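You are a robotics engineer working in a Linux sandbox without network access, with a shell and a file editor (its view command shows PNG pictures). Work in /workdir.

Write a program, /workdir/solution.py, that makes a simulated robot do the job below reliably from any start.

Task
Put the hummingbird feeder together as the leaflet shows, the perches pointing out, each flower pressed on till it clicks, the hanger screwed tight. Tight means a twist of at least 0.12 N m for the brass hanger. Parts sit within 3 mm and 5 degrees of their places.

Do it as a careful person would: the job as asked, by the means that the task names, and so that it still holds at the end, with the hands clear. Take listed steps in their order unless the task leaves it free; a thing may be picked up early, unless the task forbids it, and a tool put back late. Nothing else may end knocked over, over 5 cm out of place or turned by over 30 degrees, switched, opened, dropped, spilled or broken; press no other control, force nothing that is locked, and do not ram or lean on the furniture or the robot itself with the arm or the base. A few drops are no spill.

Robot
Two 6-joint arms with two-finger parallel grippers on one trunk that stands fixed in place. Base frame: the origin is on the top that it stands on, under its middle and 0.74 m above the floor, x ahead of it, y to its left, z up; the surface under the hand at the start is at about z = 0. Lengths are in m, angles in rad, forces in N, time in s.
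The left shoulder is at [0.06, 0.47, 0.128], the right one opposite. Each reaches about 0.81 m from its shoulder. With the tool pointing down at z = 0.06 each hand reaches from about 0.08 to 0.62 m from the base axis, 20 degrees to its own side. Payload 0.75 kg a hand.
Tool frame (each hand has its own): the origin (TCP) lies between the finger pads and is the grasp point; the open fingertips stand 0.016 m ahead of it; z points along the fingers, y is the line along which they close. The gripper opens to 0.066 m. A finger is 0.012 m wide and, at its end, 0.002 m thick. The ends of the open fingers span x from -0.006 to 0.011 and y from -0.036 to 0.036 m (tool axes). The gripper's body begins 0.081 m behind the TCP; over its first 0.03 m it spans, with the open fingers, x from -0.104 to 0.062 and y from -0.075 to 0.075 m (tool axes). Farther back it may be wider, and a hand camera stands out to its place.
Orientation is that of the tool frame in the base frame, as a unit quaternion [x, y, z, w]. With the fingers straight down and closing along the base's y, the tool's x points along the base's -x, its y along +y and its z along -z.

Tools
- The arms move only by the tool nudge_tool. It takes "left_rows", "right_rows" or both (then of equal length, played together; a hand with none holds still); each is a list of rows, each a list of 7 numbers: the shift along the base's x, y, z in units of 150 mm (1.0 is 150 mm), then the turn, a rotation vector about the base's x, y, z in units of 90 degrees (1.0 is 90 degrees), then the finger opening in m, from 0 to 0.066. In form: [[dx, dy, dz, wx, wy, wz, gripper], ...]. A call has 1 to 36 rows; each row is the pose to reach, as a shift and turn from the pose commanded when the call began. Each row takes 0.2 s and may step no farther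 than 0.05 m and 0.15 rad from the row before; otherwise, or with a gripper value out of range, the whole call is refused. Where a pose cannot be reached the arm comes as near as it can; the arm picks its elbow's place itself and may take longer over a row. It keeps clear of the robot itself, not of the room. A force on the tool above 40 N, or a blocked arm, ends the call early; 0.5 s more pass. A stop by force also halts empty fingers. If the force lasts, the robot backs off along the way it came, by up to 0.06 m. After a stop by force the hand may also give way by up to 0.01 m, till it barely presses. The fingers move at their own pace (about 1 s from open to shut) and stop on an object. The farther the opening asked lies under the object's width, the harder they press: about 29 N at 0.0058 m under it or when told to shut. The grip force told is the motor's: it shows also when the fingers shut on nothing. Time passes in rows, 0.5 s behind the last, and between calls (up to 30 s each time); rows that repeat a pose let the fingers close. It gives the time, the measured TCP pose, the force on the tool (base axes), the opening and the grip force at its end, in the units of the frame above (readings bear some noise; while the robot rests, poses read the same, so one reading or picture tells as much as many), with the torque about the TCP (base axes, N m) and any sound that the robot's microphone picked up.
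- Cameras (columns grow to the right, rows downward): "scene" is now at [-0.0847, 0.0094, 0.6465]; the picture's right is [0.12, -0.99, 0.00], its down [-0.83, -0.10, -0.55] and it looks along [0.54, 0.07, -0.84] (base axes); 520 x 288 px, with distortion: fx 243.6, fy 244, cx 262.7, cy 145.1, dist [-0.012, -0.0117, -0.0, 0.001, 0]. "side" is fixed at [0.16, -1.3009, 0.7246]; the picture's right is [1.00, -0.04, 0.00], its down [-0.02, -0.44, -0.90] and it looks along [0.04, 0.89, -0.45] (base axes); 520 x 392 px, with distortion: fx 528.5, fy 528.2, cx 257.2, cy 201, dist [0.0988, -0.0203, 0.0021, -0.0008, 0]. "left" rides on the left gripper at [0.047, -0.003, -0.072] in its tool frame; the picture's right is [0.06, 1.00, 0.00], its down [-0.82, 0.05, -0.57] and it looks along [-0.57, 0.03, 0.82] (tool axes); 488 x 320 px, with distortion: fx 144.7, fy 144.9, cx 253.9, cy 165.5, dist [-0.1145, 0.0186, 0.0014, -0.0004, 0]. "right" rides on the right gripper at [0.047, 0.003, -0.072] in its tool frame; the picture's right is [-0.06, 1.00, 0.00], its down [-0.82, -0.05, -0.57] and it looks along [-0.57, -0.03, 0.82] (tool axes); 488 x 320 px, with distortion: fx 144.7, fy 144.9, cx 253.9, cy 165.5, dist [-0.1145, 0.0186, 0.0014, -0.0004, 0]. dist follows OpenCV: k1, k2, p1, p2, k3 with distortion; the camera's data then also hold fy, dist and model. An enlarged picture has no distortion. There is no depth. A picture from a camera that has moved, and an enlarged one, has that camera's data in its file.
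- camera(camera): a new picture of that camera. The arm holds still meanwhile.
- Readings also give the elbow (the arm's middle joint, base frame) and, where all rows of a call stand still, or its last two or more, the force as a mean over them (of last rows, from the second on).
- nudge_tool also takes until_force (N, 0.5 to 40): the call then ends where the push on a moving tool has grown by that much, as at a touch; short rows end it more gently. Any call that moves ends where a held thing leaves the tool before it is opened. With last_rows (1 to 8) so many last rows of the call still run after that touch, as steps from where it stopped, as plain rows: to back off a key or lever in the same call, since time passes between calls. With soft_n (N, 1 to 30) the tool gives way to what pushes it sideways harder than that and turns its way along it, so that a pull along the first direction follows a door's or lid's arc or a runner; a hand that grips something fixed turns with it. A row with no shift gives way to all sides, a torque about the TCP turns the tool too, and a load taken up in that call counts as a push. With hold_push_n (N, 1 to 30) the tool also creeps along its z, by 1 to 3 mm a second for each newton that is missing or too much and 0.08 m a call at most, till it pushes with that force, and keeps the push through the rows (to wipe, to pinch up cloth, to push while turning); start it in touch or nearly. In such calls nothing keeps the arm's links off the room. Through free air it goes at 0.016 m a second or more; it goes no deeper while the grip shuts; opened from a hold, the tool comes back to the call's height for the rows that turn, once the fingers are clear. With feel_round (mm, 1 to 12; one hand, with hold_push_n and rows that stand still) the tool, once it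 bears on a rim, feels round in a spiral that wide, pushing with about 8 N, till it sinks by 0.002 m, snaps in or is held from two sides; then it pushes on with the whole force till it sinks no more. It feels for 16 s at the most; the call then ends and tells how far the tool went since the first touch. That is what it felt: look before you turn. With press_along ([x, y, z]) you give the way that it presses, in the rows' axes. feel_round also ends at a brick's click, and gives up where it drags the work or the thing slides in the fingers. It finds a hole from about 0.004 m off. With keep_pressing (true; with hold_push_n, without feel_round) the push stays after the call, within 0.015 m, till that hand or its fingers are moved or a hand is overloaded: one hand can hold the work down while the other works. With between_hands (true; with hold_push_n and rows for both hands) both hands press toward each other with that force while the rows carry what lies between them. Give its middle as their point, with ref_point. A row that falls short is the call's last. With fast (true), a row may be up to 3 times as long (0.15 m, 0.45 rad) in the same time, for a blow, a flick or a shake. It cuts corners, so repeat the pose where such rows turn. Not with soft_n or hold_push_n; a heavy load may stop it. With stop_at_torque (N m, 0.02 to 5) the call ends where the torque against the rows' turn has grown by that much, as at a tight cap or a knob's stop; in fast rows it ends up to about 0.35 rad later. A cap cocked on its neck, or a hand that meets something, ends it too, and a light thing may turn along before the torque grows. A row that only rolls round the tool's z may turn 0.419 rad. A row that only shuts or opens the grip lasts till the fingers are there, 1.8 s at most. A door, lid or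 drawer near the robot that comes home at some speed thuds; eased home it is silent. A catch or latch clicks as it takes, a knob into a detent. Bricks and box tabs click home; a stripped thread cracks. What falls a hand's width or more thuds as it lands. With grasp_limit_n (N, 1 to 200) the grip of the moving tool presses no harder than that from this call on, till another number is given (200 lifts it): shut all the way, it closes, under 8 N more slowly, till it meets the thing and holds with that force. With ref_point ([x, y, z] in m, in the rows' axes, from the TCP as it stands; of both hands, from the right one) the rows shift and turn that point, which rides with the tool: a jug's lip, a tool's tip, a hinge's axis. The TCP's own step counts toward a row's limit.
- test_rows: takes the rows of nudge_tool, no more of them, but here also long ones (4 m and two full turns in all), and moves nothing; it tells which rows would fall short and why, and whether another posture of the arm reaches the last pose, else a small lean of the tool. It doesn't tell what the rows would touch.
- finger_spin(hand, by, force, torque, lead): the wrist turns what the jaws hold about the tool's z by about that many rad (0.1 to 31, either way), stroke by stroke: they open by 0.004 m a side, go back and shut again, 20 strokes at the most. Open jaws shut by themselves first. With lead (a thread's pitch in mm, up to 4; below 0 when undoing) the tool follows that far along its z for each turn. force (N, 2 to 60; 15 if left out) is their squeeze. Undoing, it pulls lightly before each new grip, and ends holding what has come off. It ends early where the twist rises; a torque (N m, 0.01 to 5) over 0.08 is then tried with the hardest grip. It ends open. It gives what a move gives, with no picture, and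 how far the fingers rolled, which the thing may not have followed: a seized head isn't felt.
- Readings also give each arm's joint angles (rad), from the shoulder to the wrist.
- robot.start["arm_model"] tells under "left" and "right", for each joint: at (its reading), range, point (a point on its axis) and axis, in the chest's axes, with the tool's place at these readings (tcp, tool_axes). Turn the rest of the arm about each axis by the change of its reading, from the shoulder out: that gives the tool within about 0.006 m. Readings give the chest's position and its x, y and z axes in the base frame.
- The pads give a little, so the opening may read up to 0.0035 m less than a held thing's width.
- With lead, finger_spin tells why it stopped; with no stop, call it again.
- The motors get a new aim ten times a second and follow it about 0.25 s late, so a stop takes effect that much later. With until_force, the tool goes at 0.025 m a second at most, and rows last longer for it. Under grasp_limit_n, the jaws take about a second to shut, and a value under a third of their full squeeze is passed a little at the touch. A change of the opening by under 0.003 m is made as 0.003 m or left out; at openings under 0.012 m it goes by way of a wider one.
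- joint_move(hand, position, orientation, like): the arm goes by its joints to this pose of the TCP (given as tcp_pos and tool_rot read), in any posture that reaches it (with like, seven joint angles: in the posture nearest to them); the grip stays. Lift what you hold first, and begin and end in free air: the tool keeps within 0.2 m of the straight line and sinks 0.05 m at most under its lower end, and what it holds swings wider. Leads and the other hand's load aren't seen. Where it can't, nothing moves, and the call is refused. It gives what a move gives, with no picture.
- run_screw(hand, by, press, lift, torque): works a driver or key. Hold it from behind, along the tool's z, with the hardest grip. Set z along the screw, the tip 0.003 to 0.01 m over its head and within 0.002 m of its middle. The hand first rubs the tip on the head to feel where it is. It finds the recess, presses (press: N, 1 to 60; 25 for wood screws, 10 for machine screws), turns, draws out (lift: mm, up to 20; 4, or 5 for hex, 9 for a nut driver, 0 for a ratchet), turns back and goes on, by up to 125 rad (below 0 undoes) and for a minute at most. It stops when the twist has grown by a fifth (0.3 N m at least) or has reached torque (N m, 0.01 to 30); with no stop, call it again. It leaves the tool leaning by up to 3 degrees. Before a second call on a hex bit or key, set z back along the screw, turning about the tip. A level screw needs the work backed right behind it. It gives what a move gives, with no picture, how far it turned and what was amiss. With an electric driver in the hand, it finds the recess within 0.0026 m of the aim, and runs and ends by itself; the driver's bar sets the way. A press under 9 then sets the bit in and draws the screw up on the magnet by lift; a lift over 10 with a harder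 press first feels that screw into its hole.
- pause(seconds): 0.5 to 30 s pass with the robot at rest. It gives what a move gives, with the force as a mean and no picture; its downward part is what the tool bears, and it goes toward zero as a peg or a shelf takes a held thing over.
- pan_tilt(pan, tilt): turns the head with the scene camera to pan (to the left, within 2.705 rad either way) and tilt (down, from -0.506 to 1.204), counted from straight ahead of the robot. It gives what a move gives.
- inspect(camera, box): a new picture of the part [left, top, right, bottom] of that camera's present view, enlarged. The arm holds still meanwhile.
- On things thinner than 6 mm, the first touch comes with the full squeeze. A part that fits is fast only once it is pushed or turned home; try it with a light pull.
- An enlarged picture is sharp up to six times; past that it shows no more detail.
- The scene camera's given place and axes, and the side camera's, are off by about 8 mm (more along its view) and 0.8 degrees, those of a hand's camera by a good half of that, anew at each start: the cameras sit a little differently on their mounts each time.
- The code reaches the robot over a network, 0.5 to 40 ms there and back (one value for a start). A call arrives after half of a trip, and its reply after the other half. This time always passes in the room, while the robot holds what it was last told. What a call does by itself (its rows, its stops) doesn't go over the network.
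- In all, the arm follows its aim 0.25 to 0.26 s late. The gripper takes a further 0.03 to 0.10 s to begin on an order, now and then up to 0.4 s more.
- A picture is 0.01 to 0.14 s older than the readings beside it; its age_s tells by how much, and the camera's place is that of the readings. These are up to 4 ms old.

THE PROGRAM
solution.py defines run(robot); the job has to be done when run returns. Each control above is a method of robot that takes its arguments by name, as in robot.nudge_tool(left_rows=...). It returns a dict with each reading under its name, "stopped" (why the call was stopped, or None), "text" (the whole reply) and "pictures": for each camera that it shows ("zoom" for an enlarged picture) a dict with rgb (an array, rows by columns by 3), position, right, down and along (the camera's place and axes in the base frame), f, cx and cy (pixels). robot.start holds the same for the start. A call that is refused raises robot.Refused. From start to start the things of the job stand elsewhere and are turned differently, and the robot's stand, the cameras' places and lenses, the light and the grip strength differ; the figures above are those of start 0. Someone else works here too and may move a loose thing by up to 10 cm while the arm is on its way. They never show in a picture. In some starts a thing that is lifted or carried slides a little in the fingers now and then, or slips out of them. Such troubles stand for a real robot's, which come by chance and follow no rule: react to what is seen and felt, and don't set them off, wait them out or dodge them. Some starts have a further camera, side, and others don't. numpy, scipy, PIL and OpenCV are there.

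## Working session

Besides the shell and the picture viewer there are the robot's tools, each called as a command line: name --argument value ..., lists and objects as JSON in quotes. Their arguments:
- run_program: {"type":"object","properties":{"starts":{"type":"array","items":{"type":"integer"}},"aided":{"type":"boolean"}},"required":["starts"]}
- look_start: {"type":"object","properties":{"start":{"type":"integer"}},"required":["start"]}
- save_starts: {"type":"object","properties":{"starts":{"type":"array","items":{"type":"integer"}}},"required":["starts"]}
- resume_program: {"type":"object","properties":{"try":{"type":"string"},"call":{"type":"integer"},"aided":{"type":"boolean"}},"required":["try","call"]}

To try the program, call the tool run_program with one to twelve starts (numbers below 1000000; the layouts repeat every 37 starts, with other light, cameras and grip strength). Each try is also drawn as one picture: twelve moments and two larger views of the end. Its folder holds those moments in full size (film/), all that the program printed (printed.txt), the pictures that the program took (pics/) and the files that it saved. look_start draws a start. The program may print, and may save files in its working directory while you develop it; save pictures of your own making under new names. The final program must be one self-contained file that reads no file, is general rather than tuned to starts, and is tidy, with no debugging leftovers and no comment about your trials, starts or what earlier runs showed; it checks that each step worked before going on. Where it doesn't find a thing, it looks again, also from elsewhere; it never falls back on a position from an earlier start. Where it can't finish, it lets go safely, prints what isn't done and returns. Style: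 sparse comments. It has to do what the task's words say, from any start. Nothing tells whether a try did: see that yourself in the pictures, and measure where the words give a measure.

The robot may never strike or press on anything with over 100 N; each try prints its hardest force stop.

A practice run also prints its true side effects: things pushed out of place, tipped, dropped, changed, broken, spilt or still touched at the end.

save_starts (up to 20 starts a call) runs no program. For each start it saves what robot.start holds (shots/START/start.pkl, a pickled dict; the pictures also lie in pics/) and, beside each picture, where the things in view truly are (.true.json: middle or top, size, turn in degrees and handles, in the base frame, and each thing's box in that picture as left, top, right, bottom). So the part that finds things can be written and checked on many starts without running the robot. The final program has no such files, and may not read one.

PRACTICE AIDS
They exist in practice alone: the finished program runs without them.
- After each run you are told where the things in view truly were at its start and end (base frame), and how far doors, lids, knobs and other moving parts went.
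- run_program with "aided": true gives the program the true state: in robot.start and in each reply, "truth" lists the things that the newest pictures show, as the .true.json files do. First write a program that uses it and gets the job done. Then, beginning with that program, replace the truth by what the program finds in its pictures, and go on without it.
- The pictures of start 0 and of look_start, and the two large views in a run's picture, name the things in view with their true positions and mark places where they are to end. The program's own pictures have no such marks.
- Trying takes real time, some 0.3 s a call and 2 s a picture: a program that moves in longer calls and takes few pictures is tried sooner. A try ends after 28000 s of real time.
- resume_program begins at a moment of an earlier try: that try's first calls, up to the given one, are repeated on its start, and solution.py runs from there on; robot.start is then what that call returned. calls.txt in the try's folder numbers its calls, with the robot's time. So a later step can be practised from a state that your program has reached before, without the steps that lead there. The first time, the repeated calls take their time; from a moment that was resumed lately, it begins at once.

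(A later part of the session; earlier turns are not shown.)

```bash
cd /workdir; cat src/g_sight.py src/i_plan.py
```

```text
TABLE = ((20, -500), (510, 520))
# The ring in which a part's colour should show, and the one in which it should not.
BLOTS = {BASIN: (0, 64, 99, 101), COVER: (0, 68, 85, 95), GASKET: (61, 72, 42, 52), MOAT: (0, 22, 45, 55),
         FLOWER: (0, 15, 45, 55), PERCH: (0, 9, 45, 55), GUARD: (0, 7, 17, 23), HANGER: (0, 10, 45, 55)}


class TopView:
    """Pictures redrawn as if seen from straight above, at the height of the parts."""

    STEP = 1.5

    def __init__(self, pics, low, high, z=15.0):
        self.low = np.array(low[:2], float)
        grid = np.meshgrid(*(np.arange(a, b, self.STEP) for a, b in zip(low[:2], high[:2])), indexing="ij")
        self.P = np.stack([*grid, np.full(grid[0].shape, z)], -1)
        self.smooth, self.tints = np.full(self.P.shape, (115, 130, 120), np.float32), {}
        P = self.P.reshape(-1, 3)
        for pic in pics:
            uv = pic.pixels(P)
            seen = pic.shows(uv, 1)
            seen[seen] = np.isinf(pic.depth(P[seen], pic.hidden, 3.5))
            seen = seen.reshape(grid[0].shape)
            self.smooth[seen] = sample(pic.smooth, uv.reshape(*seen.shape, 2))[seen]

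    def pixels(self, P):
        return ((P[..., :2] - self.low) / self.STEP)[..., ::-1]

    def ring(self, inner, outer):
        s = np.arange(-int(outer / self.STEP), int(outer / self.STEP) + 1) * self.STEP
        r = np.hypot(*np.meshgrid(s, s))
        return ((r >= inner) & (r <= outer)).astype(np.uint8)

    def mean(self, image, inner, outer):
        ring = self.ring(inner, outer)
        return cv2.filter2D(image, -1, ring / ring.sum(), borderType=cv2.BORDER_REPLICATE)

    def heights(self):
        things = cv2.morphologyEx(ramp(clutter(self), 0.3, 0.7), cv2.MORPH_OPEN, self.ring(0, 2))
        return cv2.dilate(np.maximum(10 * tint(self, "wood"), 36 * things), self.ring(0, 14))

    def distances(self, taken):
        return np.minimum(cv2.distanceTransform((~taken).astype(np.uint8), cv2.DIST_L2, 5), 1e3) * self.STEP

    def spots(self, kind, count=8):
        """Where a part of this kind may be, the likeliest place first."""
        own, sizes = tint(self, "slate" if kind is GUARD else kind.colour), BLOTS[kind]
        if sizes[1] < 30:
            large = self.distances(own < 0.4) > sizes[1] + 13
            own = own * (self.distances(large) > sizes[1] + 22)
        outside = cv2.dilate(self.mean(own, 0, 5), self.ring(*sizes[2:])) if kind is BASIN else self.mean(own, *sizes[2:])
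        likely = (self.mean(own, *sizes[:2]) - outside) * (self.P[..., 0] < 500 - sizes[1])
        if kind is HANGER:
            loop = self.mean(own, 10, 15) - self.mean(own, 0, 8.5) - self.mean(own, 19, 24)
            likely *= 0.3 + ramp(cv2.dilate(loop, self.ring(44, 62)), 0.2, 0.45)
        for body, radius in (((0, 0, 0), 65), ((60, 470, 0), 100), ((60, -470, 0), 100)):
            likely[norm(flat(self.P) - body) < radius] = 0
        found = []
        while len(found) < count and likely.max() > 0.1:
            found.append(self.P.reshape(-1, 3)[likely.argmax()])
            likely[norm(self.P - found[-1]) < max(1.7 * sizes[1], 20)] = 0
        return found


def clutter(pic):
    return np.max([tint(pic, name) for name in ("red", "yellow", "brass", "green", "teal", "blue", "dark", "brown")], 0)


def attitudes(kind):
    """The ways a part may lie, each with a handicap for being unlikely and the degrees that it may be off."""
    def all_round(count, tip=0, spin=0, handicap=0.0, period=360, spread=12):
        R = rot(Y * tip * DEG) @ rot(Z * spin * DEG)
        return [(rot(Z * DEG * period * k / count) @ R, handicap, spread) for k in range(count)]

    if kind is PERCH:
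        ways = [(0, 0, 0), (20, 0, 0.02), (-22, 0, 0.02), (20, 90, 0.02), (20, -90, 0.02), (-157, 0, 0.06),
                (50, 0, 0.08), (75, 0, 0.08), (-55, 0, 0.08), (-90, 0, 0.08), (70, 90, 0.08), (70, -90, 0.08)]
        return sum((all_round(24, *way) for way in ways), [])
    if kind is FLOWER:
        return (all_round(5, period=72, spread=2) + all_round(5, 180, 0, 0.05, 72, 2) + all_round(20, 77, 0, 0.02)
                + all_round(20, 72, 36, 0.02) + all_round(12, 25, 0, 0.08) + all_round(12, 50, 0, 0.06)
                + all_round(12, 105, 0, 0.06))
    if kind is GUARD:
        return (all_round(1, spread=2) + all_round(1, 180, 0, 0.05, spread=2) + all_round(20, 78, 0, 0.03)
                + all_round(12, 35, 0, 0.12) + all_round(12, 112, 0, 0.1))
    if kind is HANGER:
        return sum((all_round(36, 93, spin) for spin in (0, 45, 90, 135)), all_round(8, period=180, spread=2))
    if kind is MOAT:
        return all_round(1, spread=4) + all_round(6, 168, 0, 0.08) + all_round(16, 82, 0, 0.08) + all_round(8, 25, 0, 0.06)
    return all_round(1, spread=5) + all_round(8, 22, 0, 0.06)


def by_holes(pic, W):
    """The cover's pose, turned so that its holes lie where it is least red."""
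    holes = np.array([46 * heading(k * np.pi / 2) + 4 * heading(j * np.pi / 3) + 9.5 * Z for k in range(4) for j in range(6)])
    turned = [W @ turn(Z * a * DEG) for a in range(-44, 46, 2)]
    return min(turned, key=lambda V: sample(pic.smooth[..., 0] - pic.smooth[..., 1], pic.pixels(apply(V, holes))[None]).sum())


def worth(fit):
    return fit.score + 0.4 * fit.inner


def polish(pic, kind, W, spread, reach=3.0):
    prior = trust(10, [spread, spread, 12], at=kind.mark)
    fit = Fit([pic], kind.model, W, np.clip(reach * pic.scale(W[:3, 3]), 6, 18), prior)
    if kind is COVER:
        W = fit.W = by_holes(pic, fit.W)
    return Fit([pic], kind.model, fit.W, 6, prior, W)


def identify(pic, kind, at, floors):
    """The best fit of a part of this kind whose bulk shows at a point, or None."""
    trials, uv = [], pic.pixels(at)
    for floor, (R, handicap, spread) in itertools.product(floors, attitudes(kind)):
        W = pose(R=R)
        height = apply(W, kind.mark)[2] - kind.lowest(W) + floor
        W, score = slide(pic, kind.model, pose(pic.ground(uv, height)[0] - R @ kind.mark, R), 11 * pic.scale(at))
        trials.append((score - handicap, handicap, spread, W))
    fits, tried = [], []
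    for score, handicap, spread, W in sorted(trials, key=lambda trial: -trial[0]):
        if len(tried) == 9 or score < 0.12:
            break
        if sum(angle(W[:3, 2], V[:3, 2]) < 0.4 for V in tried) < 3:
            tried.append(W)
            fit = polish(pic, kind, W, spread)
            if fit.score > 0.68 and fit.share > 0.5 and -10 < kind.lowest(fit.W) < max(floors) + 22:
                fits.append((worth(fit) - handicap, fit))
    return max(fits, key=lambda pair: pair[0])[1] if fits else None


def follow_part(pic, kind, W, spread=4):
    """A part's fit near a pose that was seen before."""
    starts = [W, slide(pic, kind.model, W, 7 * pic.scale(W[:3, 3]))[0]]
    return max((polish(pic, kind, start, spread, 2.0) for start in starts), key=worth)


def follow_basin(pic, model, W):
    """The basin's fit, with what is on it, near a pose that was seen before."""
    def fitted(start, degrees=0):
        prior, start = trust([8, 8, 4], [0.4, 0.4, 5]), start @ turn(Z * degrees * DEG)
        rough = Fit([pic], model, start, np.clip(4 * pic.scale(W[:3, 3]), 8, 18), prior)
        return Fit([pic], model, rough.W, 5, prior, start)

    best = fitted(W)
    if best.score < 0.85:
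        slid = slide(pic, model, W, 16 * pic.scale(W[:3, 3]))[0]
        best = max([best] + [fitted(slid, degrees) for degrees in (0, -6, 6)], key=worth)
    return best


def search_basin(pic, model, at, yaw):
    """The basin's fit about a point, however it is turned."""
    starts = [slide(pic, model, pose(flat(at), rot(Z * (yaw + a * DEG))), 25 * pic.scale(at)) for a in range(-40, 46, 5)]
    starts = sorted(starts, key=lambda start: -start[1])[:3]
    return max((follow_basin(pic, model, W) for W, _ in starts), key=worth)


def fit_load(pic, load):
    """The held part's fit. The jaws leave it free only to slide along their faces and to swing about their line."""
    kind, W = load.kind, pic.tool @ load.H
    line = load.H[:3, :3].T @ Y
    loose = kind is FLOWER
    prior = trust([2, 1 if loose else 0.3, 1.5], [4 if loose else 1, 4, 1 if kind is PERCH else 10],
                  frame(Z, np.cross(line, Z)), load.point)
    reach = np.clip(2.5 * pic.scale(W[:3, 3]), 8, 20)
    best = Fit([pic], kind.model, W, reach, prior)
    if worth(best) < 1.0:
        moves = [(0, 0, 0, a) for a in (-12, 12, -25, 25, -42, 42)] + [(3, 0, 0, 0), (-3, 0, 0, 0), (0, 0, 3.5, 0)]
        for *shift, degrees in moves:
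            start = swung(pose(pic.tool[:3, :3] @ shift) @ W, pic.tool[:3, 1] * degrees * DEG, apply(W, load.point))
            fit = Fit([pic], kind.model, Fit([pic], kind.model, start, reach, prior).W, 8, prior)
            best = fit if worth(fit) > worth(best) + 0.06 else best
    return best
class Grasp:
    """A part between the jaws. H is its pose in the tool's axes; `skew` is what the closing jaws will turn away."""

    def __init__(self, kind, hold, H, skew=np.eye(4)):
        self.kind, self.hold, self.H, self.skew = kind, hold, H, skew
        self.pads = TIPS - Z * hold.depth
        self.point = apply(inv(H), self.pads)
        self.opening = min(66, round(hold.width + 12))

    def tool(self, W):
        return W @ inv(self.H) @ self.skew


@functools.lru_cache(None)
def grips(kind):
    """Tool poses, in a part's axes, in which the hand meets it only at a hold, each with a penalty."""
    found = []
    for hold in kind.holds:
        for side, pitch in itertools.product(hold.sides, range(-168, 181, 12)):
            G = downward(hold.point, side * DEG, pitch * DEG) @ pose(Z * hold.depth - TIPS)
            if gripper(hold.width + 2).distance(apply(inv(G), kind.points)) > -0.1:
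                found.append((hold, G, hold.sides[side] + abs(pitch) / 30))
    return found


@functools.lru_cache(None)
def probes(gap):
    """Points on the ends of the fingers, and on the rest of the hand."""
    P = gripper(gap).points()
    return P[P[:, 2] > -12][::2], P[(P[:, 2] < -25) & (P[:, 2] > -140)][::9]


def body_cost(arm, top, T, gap):
    """How near the hand comes to the things on the table, to the leaflet behind them and to the robot."""
    P = apply(T, probes(gap)[1])
    clearance = arm.clearance(T, gap)
    if P[:, 2].min() < 6 or clearance < -4:
        return np.inf
    things = np.clip(sample(top.heights, top.pixels(P)[None])[0] + 10 - P[:, 2], 0, 30).max() / 6
    leaflet = max(0, (P[:, 0] - 0.5 * P[:, 2]).max() - 455) / 15
    return things + leaflet + 2.5 * ramp(clearance, 20, -4)


class Surroundings:
    """The heights of what a picture shows round a part."""

    def __init__(self, pic, kind, W):
        floor = kind.lowest(W)
        self.pic, self.table = pic, floor if floor < 5 else floor - 10 if floor < 15 else 0
        grid = np.stack(np.meshgrid(np.arange(0, pic.width, 2), np.arange(0, pic.height, 2)), -1)
        far = pic.depth(pic.ground(grid, 0), pic.hidden + [(kind.model, W)], 1.8).reshape(grid.shape[:2])
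        other = cv2.resize(np.isinf(far).astype(np.float32), (pic.width, pic.height))
        self.heights = self.table + np.maximum(10 * tint(pic, "wood"), 32 * ramp(clutter(pic), 0.3, 0.7)) * other

    def cost(self, T, grasp):
        P = apply(T, np.vstack([probes(gap)[0] for gap in (grasp.opening, grasp.opening - 9)]))
        sunk = np.clip(sample(self.heights, self.pic.pixels(P)[None])[0] + 1 - P[:, 2], 0, 8)
        return np.sort(sunk)[-16:].mean() / 2.5


def ranked_grasps(arm, top, pic, kind, W):
    """All ways to grip a part where it lies: their costs, their numbers among its grips, and the grasps."""
    around, level = Surroundings(pic, kind, W), bearing(W[:3, :3].T @ Z)
    spins, skews = level + np.arange(24) * 15 * DEG, [(0, 0)]
    if kind is PERCH:
        spins, skews = [0], list(itertools.product((0, -13, 13), (0, -20, 20)))
    elif kind is FLOWER:
        spins = np.r_[spins, (18 + 36 * np.arange(10)) * DEG]
    found = []
    for (number, (hold, G, cost)), spin, skew in itertools.product(enumerate(grips(kind)), spins, skews):
        H, pads = inv(turn(Z * spin) @ G), TIPS - Z * hold.depth
        askew = swung(np.eye(4), np.array([skew[0], 0, skew[1]]) * DEG, pads)
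        T = W @ inv(H) @ askew
        tilt, roll = angle(T[:3, 2], -Z), abs(T[2, 1])
        short = max(0, around.table + 1.2 - apply(T, corners(round(hold.width)))[:, 2].min()) if tilt < 1 else np.inf
        if short > 0.7 * hold.depth:
            continue
        grasp = Grasp(kind, hold, pose(Z * short / np.cos(tilt)) @ H, askew)
        T = grasp.tool(W)
        cost += tilt / 1.5 + 2 * roll + short / 3 + norm(np.array(skew)) / 16
        cost += abs(wrap(camera_side(T) - camera_side(arm.tool))) / 8
        if kind is FLOWER:
            cost += abs(wrap(spin / DEG - 18, 36)) / 36
        found.append((cost + around.cost(T, grasp) + body_cost(arm, top, T, grasp.opening), number, grasp))
    return sorted((entry for entry in found if np.isfinite(entry[0])), key=lambda entry: entry[0])


def placement(arm, grasp, basin, seats, solid):
    """The best pose on a free seat, in the basin's axes, for a part in this grasp, or None."""
    kind, options = grasp.kind, []
    if kind is HANGER and angle(grasp.H[:3, 2], -Z) > 7 * DEG:
        return None
    for seat, k in itertools.product(seats, range(kind.spins)):
        goal = seat @ turn(Z * 2 * np.pi * k / kind.spins)
        T = basin @ goal @ inv(grasp.H)
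        if angle(T[:3, 2], -Z) > 58 * DEG or apply(T, corners(grasp.opening))[:, 2].min() < 4:
            continue
        cost = abs(wrap(camera_side(T) - camera_side(arm.tool))) / 6 + norm(flat(T[:3, 3]) - arm.shoulder) / 150
        options.append((cost - 0.6 * heading(camera_side(T)) @ unit(flat(basin[:3, 3] - T[:3, 3]) + 20 * Z), goal, T))
    best = (np.inf, None)
    for cost, goal, T in sorted(options, key=lambda option: option[0]):
        if cost < best[0]:
            P = apply(inv(T), solid)
            tips, body = (gripper(round(grasp.hold.width + 3)).distance(P[(P[:, 2] > -12) == end]) for end in (True, False))
            cost += ramp(body, 12, 3) * 2 + arm.strain(raised(T, kind.clear)) if tips > 0 and body > 3 else np.inf
            if cost < best[0] and arm.admits(raised(T, kind.clear), T):
                best = (cost, goal)
    return best[1]


def free_spot(arm, top, basin):
    """A level, empty place where this arm works at ease."""
    wood = tint(top, "wood") > 0.5
    taken = cv2.morphologyEx((clutter(top) > 0.5).astype(np.uint8), cv2.MORPH_OPEN, top.ring(0, 2)) > 0
    wood = cv2.medianBlur(wood.astype(np.uint8), 9) > 0
    room = np.minimum(np.minimum(np.maximum(top.distances(wood), top.distances(~wood)), 55) + 25, top.distances(taken))
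    P = flat(top.P)
    for middle in top.spots(GASKET, 1):
        room = np.minimum(room, norm(P - flat(middle)) - 70)
    room = np.min([room, norm(P - flat(basin[:3, 3])) - 135, norm(P) - 150, 450 - P[..., 0], P[..., 0] - 120,
                   480 - np.abs(P[..., 1])], 0)
    room -= np.maximum(np.abs(norm(P - arm.shoulder) - 330) - 50, 0) / 3
    best = np.unravel_index(room.argmax(), room.shape)
    return P[best] + Z * 10 * wood[best]


def set_down_pose(arm, top, grasp, spot, solid, lying=False):
    """A tool pose that puts the part down at a spot: upright if that can be, else on its side. Or None."""
    kind, options = grasp.kind, []
    for degrees in range(-48, 57):
        T = downward((0, 0, 0), 0, degrees * DEG)
        T = pose(flat(spot - apply(T @ grasp.H, kind.mark)) + Z * (spot[2] - kind.lowest(T @ grasp.H))) @ T
        lean, P = angle((T @ grasp.H)[:3, 2], Z) / DEG, apply(T, corners(grasp.opening))
        if P[:, 2].min() > spot[2] + 0.5 and P[corners(grasp.opening)[:, 2] < -30, 2].min() > spot[2] + 5:
            options.append((lean if lean < 5 and not lying else 10 + abs(lean - (93 if kind is HANGER else 82)), T))
    cost, T = min(options, key=lambda option: option[0], default=(np.inf, None))
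    if cost > 22:
        return None

    def awkward(T):
        turning = abs(wrap(camera_side(T) - camera_side(arm.tool))) / 6
        return body_cost(arm, top, T, grasp.opening) + arm.strain(raised(T, 60)) + turning + abs(
            wrap(camera_side(T) - bearing(arm.shoulder - spot))) / 4

    for T in sorted((swung(T, Z * k * 20 * DEG, spot) for k in range(18)), key=awkward)[:6]:
        if gripper(grasp.opening).distance(apply(inv(T), solid)) > 12 and arm.admits(raised(T, 60), T):
            return T


def basin_site(arms, top, seen):
    """Where the basin, now at `seen` in the top view, has room for its perches and both arms reach all over it."""
    taken = np.maximum(clutter(top), tint(top, "wood")) * (norm(flat(top.P - seen[:3, 3])) > 62) > 0.5
    room = top.distances(cv2.morphologyEx(taken.astype(np.uint8), cv2.MORPH_OPEN, top.ring(0, 3)) > 0)
    limb = [(0, 0), (35, 0), (30, 30), (62, 0), (50, 50), (68, 25), (68, -25), (85, 20), (85, -20), (100, 0),
            (114, 0), (114, 24), (114, -24)]
    footprint = np.vstack([apply(T, [(x, y, 0) for x, y in limb]) for T in QUARTERS])

    def cost(W):
        p = flat(W[:3, 3])
        gaps = sample(room, top.pixels(apply(W, footprint))[None])[0]
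        crowded = 3 * ramp(gaps.min(), 22, 4) + (gaps < 4).sum() + 2 * ramp(gaps, 40, 10).mean()
        far = sum(max(0, norm(p - arm.shoulder) - easy) / 35 for arm, easy in zip(arms, (465, 505)))
        wrist = ramp(abs(wrap(bearing(W[:, 0]) - bearing(arms[0].shoulder - p), np.pi / 2)), 25 * DEG, 12 * DEG)
        post = ramp(min(norm(flat(apply(W @ T, 185 * X))) for T in QUARTERS), 125, 70)
        return crowded + far + wrist + 2 * post

    yaws = bearing(seen[:, 0]) + np.arange(-45, 46, 7.5) * DEG
    best = min((pose([x, y, 0], rot(Z * yaw)) for x in range(180, 350, 10) for y in range(-70, 150, 10) for yaw in yaws),
               key=lambda W: cost(W) + norm(flat(W[:3, 3] - seen[:3, 3])) / 1000)
    return best if cost(best) < cost(seen) - 0.6 else None
```

```bash
cd /workdir; cat src/j_job.py
```

```text
class Job:
    def __init__(self, robot):
        self.robot, self.arms = robot, [Arm(robot, "left"), Arm(robot, "right")]
        self.basin, self.placed = None, []
        self.leads, self.blanks, self.fumbles = [], [], []
        self.troubles, self.unsure = 0, None

    # What is known of the feeder.

    def feeder(self, loose=()):
        """The model of all that is together, but for the kinds named."""
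        model = BASIN.model
        for kind, goal in self.placed:
            model = model if kind in loose else model.plus(kind.model, goal)
        return model

    def mounted(self, kinds, basin):
        return [(kind.model, basin @ goal) for kind, goal in self.placed if kind in kinds]

    def solid(self, above=0.0):
        if self.basin is None:
            return NOTHING
        P = apply(self.basin, np.vstack([BASIN.points] + [apply(goal, kind.points) for kind, goal in self.placed]))
        return P[P[:, 2] > above]

    def tall(self):
        return self.solid(32)[::2]

    def free_seats(self, kind):
        taken = [goal[:3, 3] for other, goal in self.placed if other is kind]
        return [seat for seat in kind.seats if all(norm(seat[:3, 3] - p) > 20 for p in taken)]

    def use(self, arm):
        for other in self.arms:
            if other is not arm:
                other.park(self.tall())
        return arm

    def arm_for(self, point):
        near, far = sorted(self.arms, key=lambda arm: norm(flat(point) - arm.shoulder))
        return self.use(far if self.troubles % 3 == 2 and norm(flat(point) - far.shoulder) < 540 else near)

    # Looking.

    def fit_feeder(self, pic, at=None):
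        """The basin's fit in a picture, near its known pose or about a point."""
        model = self.feeder([GASKET])
        if at is None:
            return follow_basin(pic.behind(*self.mounted([GASKET], self.basin)), model, self.basin)
        return search_basin(pic, model, at, 0 if self.basin is None else bearing(self.basin[:, 0]))

    def feeder_spots(self, top):
        return top.spots(BASIN if self.free_seats(COVER) else COVER, 3)

    def scene_picture(self, P):
        return enlarged(self.robot, "scene", self.eye, self.eye.pixels(P))

    def survey(self):
        """Look over the table with the arms out of the way."""
        self.use(None)
        self.pics = [self.scene_picture([(x + a, y + b, 15) for a in (0, 260) for b in (0, 520)])
                     for x in (20, 250) for y in (-500, 0)]
        self.top, self.seen = TopView(self.pics, *TABLE), self.basin
        for at in self.feeder_spots(self.top):
            fit = self.fit_feeder(self.scene_picture(ball(at, 140)), at)
            if fit.score > 0.5:
                self.seen = fit.W
                if self.basin is None or norm(flat(fit.W[:3, 3] - self.basin[:3, 3])) > 30:
                    self.basin = pose(flat(fit.W[:3, 3]), rot(Z * bearing(fit.W[:, 0])))
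                return

    def sweep(self):
        """Pictures of the table from the hands' cameras, for what the head cannot see."""
        for x, y in ((150, 290), (380, 300), (300, 60), (380, -200), (150, -230)):
            at = np.array([x, y, 15.0])
            arm = self.arm_for(at)
            arm.opening = 66
            arm.travel(arm.facing(at, 340, bearing(arm.shoulder - at)), self.tall())
            yield arm.picture(ball(at, 190)), at

    def loose_spots(self, kind, pics, low, high, basin):
        alike = [other for other in STEPS if {other.colour, kind.colour} in ({kind.colour}, {"yellow", "brass"})]
        rod = [(BASIN.model, basin)] if kind.colour in ("yellow", "brass") and self.free_seats(COVER) else []
        return TopView([pic.behind(*self.mounted(alike, basin), *rod) for pic in pics], low, high).spots(kind)

    def places(self, kind):
        """Where to look for a loose part: first where one was seen, then anew, then from elsewhere."""
        def fresh(spots):
            return [at for at in spots if all(other is not kind or norm(at - p) > 14 for other, p in self.blanks)]

        while self.leads:
            yield self.leads.pop(0)
        self.survey()
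        self.leads = fresh(self.loose_spots(kind, self.pics, *TABLE, self.seen))
        self.leads.sort(key=lambda at: sum(norm(flat(at - T[:3, 3])) < 30 for T in self.fumbles) // 2)
        while self.leads:
            yield self.leads.pop(0)
        for pic, at in self.sweep():
            yield from fresh(self.loose_spots(kind, [pic], at - 210, at + 210, self.basin))[:3]
        self.blanks = []

    def study(self, arm, kind, at):
        """A close look at a place. Gives the fit of a part of this kind, or None."""
        arm.opening, reach = 66, kind.radius + 45
        arm.travel(arm.facing(at, 185 + 0.8 * kind.radius, bearing(arm.shoulder - at)), self.tall())
        pic = arm.picture(ball(at, reach))
        spots = self.loose_spots(kind, [pic], at - reach - 20, at + reach + 20, self.basin)
        for spot in sorted(spots[:3], key=lambda spot: norm(spot - at))[:2]:
            on_feeder = norm(flat(spot - self.basin[:3, 3])) < 110
            fit = identify(pic, kind, spot, (5, 22, 38, 60) if on_feeder else (5,))
            if fit is not None:
                return fit

    def find(self, kind):
        for at in self.places(kind):
            arm = self.arm_for(at)
            fit = self.study(arm, kind, at)
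            if fit is not None:
                return arm, fit
            self.blanks.append((kind, at))
        raise Trouble(f"no {kind.name} is in sight")

    def locate(self, arm, pic):
        """Take the basin's pose from a picture; if it is not there, search in a wider one."""
        fit = self.fit_feeder(pic)
        if fit.score < 0.6:
            middle = apply(self.basin, BASIN.mark)
            wide = arm.picture(ball(middle, 240)).behind(*pic.hidden[1:2] if arm.load else ())
            spots = self.feeder_spots(TopView([wide], middle - 220, middle + 220))
            fit = max([fit] + [self.fit_feeder(wide, at) for at in [middle] + spots[:2]], key=worth)
            if fit.score < 0.6:
                raise Trouble("the basin is not where it was")
        self.basin = fit.W

    def check_load(self, arm):
        load = arm.load
        if abs(arm.gap - load.hold.width + 1) > 4:
            raise Trouble(f"the {load.kind.name} has left the fingers")
        pic = arm.picture(ball(apply(arm.tool @ load.H, load.kind.mark), min(load.kind.radius, 76) + 4))
        fit = fit_load(pic, load)
        if fit.score < 0.55:
            raise Trouble(f"the {load.kind.name} sits badly in the fingers")
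        load.H = inv(pic.tool) @ fit.W

    def seat_of(self, kind, W, seats):
        """The pose on one of these seats that a part has, in the basin's axes, or None."""
        for seat in seats:
            off = difference(self.basin @ seat, W)
            spin = wrap(bearing((inv(self.basin @ seat) @ W)[:, 0]), 2 * np.pi / kind.spins) if kind.spins < 5 else 0
            lean = angle(W[:3, 2], self.basin[:3, 2])
            if norm(off[:2]) < 2.8 and abs(off[2]) < 3 and abs(spin) < 3.6 * DEG and lean < (4 if kind.radius > 50 else 8) * DEG:
                return seat @ turn(Z * bearing((inv(self.basin @ seat) @ W)[:, 0]))

    def inspect(self, arm, kind, goal):
        """Look at a seat. Gives the pose of the part on it, or None."""
        point = apply(self.basin @ goal, kind.mark)
        arm.opening = 66
        arm.travel(arm.facing(point, 150 + 0.8 * kind.radius, camera_side(arm.tool)), self.tall())
        pic = arm.picture(ball(point, kind.radius + 40))
        self.locate(arm, pic.behind((kind.model, self.basin @ goal)))
        fit = follow_part(pic.behind((self.feeder(), self.basin)), kind, self.basin @ goal, 3)
        seat = min(kind.seats, key=lambda seat: norm(seat[:3, 3] - goal[:3, 3]))
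        return self.seat_of(kind, fit.W, [seat]) if fit.score > 0.55 else None

    def confirm(self, kind):
        """Count the part on the seat last worked on, if it sits well. Else that is the next place to look at."""
        arm, goal = self.unsure
        found = self.inspect(self.use(arm), kind, goal)
        self.unsure = None
        if found is None:
            print(f"No {kind.name} sits well on the seat.")
            self.leads = [apply(self.basin @ goal, kind.mark)]
            return False
        self.placed.append((kind, found))
        return True

    # Handling.

    def choose(self, arm, kind, fit, aims):
        """The best grasp that serves the first aim that any grasp serves, and that aim."""
        ranked = ranked_grasps(arm, self.top, fit.pics[0], kind, fit.W)
        solid, barred = NOTHING if kind is BASIN else self.solid(), []

        def like(T, others, degrees):
            return sum(norm(T[:3, 3] - V[:3, 3]) < 15 and norm(twist(T, V)[3:]) < degrees * DEG for V in others)

        ranked.sort(key=lambda entry: entry[0] + 2 * like(entry[2].tool(fit.W), self.fumbles, 22))
        for aim in aims:
            serves = {}
            for _, number, grasp in ranked:
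                T = grasp.tool(fit.W)
                if serves.get(number) is False or like(T, barred, 14) or arm.joints_for(T) is None:
                    continue
                arm.opening = grasp.opening
                if number not in serves:
                    serves[number] = aim(arm, grasp) is not None
                if serves[number] and gripper(grasp.opening).distance(apply(inv(T), solid)) > 0.5:
                    if arm.admits(backed(T, 45), T):
                        return grasp, aim
                    barred.append(T)
        raise Trouble(f"there is no way to take the {kind.name}")

    def pick(self, arm, grasp, W):
        kind, T = grasp.kind, grasp.tool(W)
        self.fumbles.append(T)
        arm.opening = grasp.opening
        back = max(40, 28 - apply(grasp.H, kind.points)[:, 2].min())
        arm.travel(arm.within_reach(backed(T, back)), np.vstack([self.tall(), apply(W, kind.points[::4])]))
        pic = arm.picture(ball(apply(W, kind.mark), kind.radius + 8))
        fit = follow_basin(pic, kind.model, W) if kind is BASIN else follow_part(pic, kind, W)
        if fit.score < 0.5:
            raise Trouble(f"the {kind.name} is not where it was")
        if kind is not PERCH:
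            moved = pose(fit.W[:3, 3], align(W[:3, 2], fit.W[:3, 2]) @ W[:3, :3])
            grasp = Grasp(kind, grasp.hold, grasp.H @ inv(moved) @ fit.W)
        T = grasp.tool(fit.W)
        arm.move(backed(T, back - 4), backed(T, 14), step=20)
        arm.settle(backed(T, 14), 0.8, 3)
        arm.move(T, step=5, free=False)
        if arm.miss(T) @ T[:3, 2] > 2:
            arm.move(backed(T, -1), free=False)
            if arm.miss(T) @ T[:3, 2] > grasp.hold.depth + 1.5:
                raise Trouble(f"the fingers do not get round the {kind.name}")
            arm.send([arm.q])
        arm.grip(0)
        if abs(arm.gap - grasp.hold.width + 1) > 3.5:
            raise Trouble(f"the fingers did not get the {kind.name}")
        slid = apply(inv(arm.tool) @ fit.W, grasp.point) - grasp.pads
        grasp.H = pose(slid * [1, 0, 1]) @ grasp.H
        arm.load = grasp
        arm.move(raised(arm.tool, 26), step=9, free=False)
        self.fumbles.pop()

    def release(self, arm):
        arm.opening, arm.load = min(66, arm.gap + 10), None
        arm.send([arm.q, arm.q])
        arm.move(arm.within_reach(backed(arm.tool, 38)), step=13, free=False)

    def touch_down(self, arm, T):
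        """Lower the load till the table bears it, and let go."""
        arm.move(raised(T, 8), step=15)
        for height in range(2, -14, -3):
            arm.move(raised(T, height), free=False, step=3)
            if -arm.miss(T)[2] - height > 3:
                break
        W = arm.tool @ arm.load.H
        self.release(arm)
        return W

    def aside(self, arm, grasp, lying=False):
        return set_down_pose(arm, self.top, grasp, free_spot(arm, self.top, self.basin), self.solid(), lying)

    def put_aside(self, arm, lying=False):
        kind = arm.load.kind
        T = self.aside(arm, arm.load, lying)
        if T is None:
            raise Trouble(f"there is no place to put the {kind.name} down")
        arm.travel(raised(T, 30), self.tall())
        self.leads.insert(0, flat(apply(self.touch_down(arm, T), kind.mark)) + 15 * Z)

    def goal_for(self, arm, grasp):
        return placement(arm, grasp, self.basin, self.free_seats(grasp.kind), self.solid())

    def vantage(self, arm, T):
        """A pose near T from which the camera sees the seat and the feeder past the load."""
        kind, hover, back = arm.load.kind, raised(T, arm.load.kind.clear), -heading(camera_side(T))
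        mouth, best = apply(T @ arm.load.H, Z * (kind.entry + 2)), (-1, hover)
        for shift in [back * d for d in (0, 25, 50, 90, 140)] + [np.cross(back, Z) * d for d in (110, -110, 190, -190)]:
            V = pose(shift) @ hover
            if arm.room(V, self.tall()) > 8 and np.isfinite(arm.strain(V)):
                pic = arm.view(copy.copy(arm.lens), V).behind((kind.model, V @ arm.load.H))
                seen = min(Outline(pic, self.feeder(), self.basin).share, 0.45) + 0.3 * pic.clear(mouth[None])[0]
                if seen - norm(shift) / 900 > best[0] and arm.admits(V):
                    best = (seen - norm(shift) / 900, V)
        return best[1]

    def lower(self, arm, T, offsets):
        """Feel the load down to T. False if it catches on the rim of its seat at each of these offsets."""
        kind = arm.load.kind

        def height():
            return -arm.miss(T)[2]

        for offset in offsets:
            aim = pose(rot(Z * camera_side(T)) @ (*offset, 0)) @ T
            arm.move(raised(aim, kind.entry + 3.5), step=12)
            arm.settle(raised(aim, kind.entry + 3.5), 0.5)
            for depth in (2.5, 6):
                arm.move(raised(aim, kind.entry - depth), step=2, free=False)
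            if height() < kind.entry - 3:
                return True
            arm.move(raised(aim, kind.entry + 3.5), free=False)
        return False

    def seat(self, arm, T):
        """Push the load home. False if it stays above its seat."""
        arm.move(raised(T, 1), step=4, free=False)
        arm.move(raised(T, -3), step=2, free=False)
        for force in (10, 18, 26):
            if -arm.miss(T)[2] < 1.5:
                return True
            arm.press(force)
        return -arm.miss(T)[2] < 2.5

    def insert(self, arm):
        """Bring the load onto a free seat, still gripped. Gives its pose in the basin's axes."""
        kind = arm.load.kind
        taps = [[(0, 0), (0, 0)], [(0.8, 0), (-0.8, 0)], [(0, 0.8), (0, -0.8)], [(1.5, 0), (-1.5, 0), (0, 0)]]
        for _ in range(len(taps) + 2):
            goal = self.goal_for(arm, arm.load)
            if goal is None or not taps:
                break
            planned = self.basin @ goal @ inv(arm.load.H)
            arm.travel(self.vantage(arm, planned), self.tall())
            self.check_load(arm)
            near = apply(self.basin, goal[:3, 3] * [0.5, 0.5, 0] + 30 * Z)
            self.locate(arm, arm.picture(ball(near, 95)).behind((kind.model, arm.tool @ arm.load.H)))
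            T = self.basin @ goal @ inv(arm.load.H)
            if norm(twist(planned, T)[:3]) > 15 or norm(twist(planned, T)[3:]) > 8 * DEG:
                continue
            arm.travel(raised(T, kind.clear), self.tall())
            if kind.clear > kind.entry + 40:
                arm.settle(raised(T, kind.clear), 1.0, 2)
            self.unsure = (arm, goal)
            if self.lower(arm, T, taps.pop(0)):
                return goal, T
            arm.move(raised(T, kind.clear), step=15)
        raise Trouble(f"the {kind.name} does not go onto its seat")

    def fit_one(self, kind):
        """One go at putting a part on. If it lies badly for that, it is only laid out better."""
        if self.unsure and self.confirm(kind):
            return
        arm, fit = self.find(kind)
        grasp, aim = self.choose(arm, kind, fit, [self.goal_for, self.aside])
        self.pick(arm, grasp, fit.W)
        if aim == self.aside:
            self.check_load(arm)
            return self.put_aside(arm)
        goal, T = self.insert(arm)
        if kind is HANGER:
            return self.screw(arm, goal, T)
        if kind is FLOWER:
            self.click(arm, goal, T)
        elif not self.seat(arm, T):
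            raise Trouble(f"the {kind.name} does not go home")
        self.release(arm)
        self.confirm(kind)

    def recover(self):
        """Put down what a hand still holds and get both hands clear."""
        for arm in self.arms:
            if arm.load and arm.gap > 3:
                try:
                    arm.move(arm.within_reach(raised(arm.tool, arm.load.kind.clear)), free=False, step=15)
                    self.put_aside(arm)
                except Trouble:
                    self.release(arm)
            elif not arm.parked:
                self.release(arm)

    def persist(self, done, action, tries):
        for _ in range(tries):
            if done():
                return
            try:
                action()
            except Trouble as trouble:
                print("Trying again:", trouble)
                self.troubles, self.leads = self.troubles + 1, []
                self.recover()
        if not done():
            raise Trouble("too many attempts have failed")

    # The steps.

    def learn_arm(self, arm):
        self.use(arm)
        self.basin = calibrate(arm, self.basin)

    def move_basin(self):
        site = basin_site(self.arms, self.top, self.seen)
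        if site is None:
            return
        arm = self.arm_for(self.basin[:3, 3])
        site = pose(flat(self.basin[:3, 3] - self.seen[:3, 3])) @ site
        middle = apply(self.basin, BASIN.mark)
        arm.travel(arm.facing(middle, 260, bearing(arm.shoulder - middle)), self.tall())
        fit = self.fit_feeder(arm.picture(ball(middle, 120)))
        self.basin = fit.W
        grasp, _ = self.choose(arm, BASIN, fit, [lambda arm, grasp: arm.joints_for(raised(site @ inv(grasp.H), 45))])
        self.pick(arm, grasp, fit.W)
        T = site @ inv(arm.load.H)
        arm.move(raised(arm.tool, 12), raised(T, 38), step=20)
        self.basin = self.touch_down(arm, T)

    def free_hanger(self):
        """Lay the hanger elsewhere if it touches a part that is needed before it."""
        arm, fit = self.find(HANGER)
        pic, near = fit.pics[0], (apply(fit.W, HANGER.points)[:, None] + ball(0, 4)).reshape(-1, 3)
        others = np.max([tint(pic, kind.colour) for kind in (PERCH, GASKET, MOAT)], 0)
        if (sample(others, pic.pixels(near)[None, ::3]) > 0.6).mean() > 0.002:
            lay = functools.partial(self.aside, lying=True)
            self.pick(arm, self.choose(arm, HANGER, fit, [lay])[0], fit.W)
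            self.check_load(arm)
            self.put_aside(arm, lying=True)

    def prepare(self):
        self.use(None)
        self.robot.pan_tilt(pan=0.0, tilt=1.05)
        self.eye = Picture(self.robot.camera(camera="scene")["pictures"]["scene"])
        self.survey()
        near, far = sorted(self.arms, key=lambda arm: norm(self.basin[:3, 3] - arm.shoulder))
        self.learn_arm(near)
        self.move_basin()
        self.learn_arm(far)

    def step(self, kind):
        self.leads = []
        self.persist(lambda: not self.free_seats(kind), lambda: self.fit_one(kind), 3 * len(kind.seats) + 6)
```

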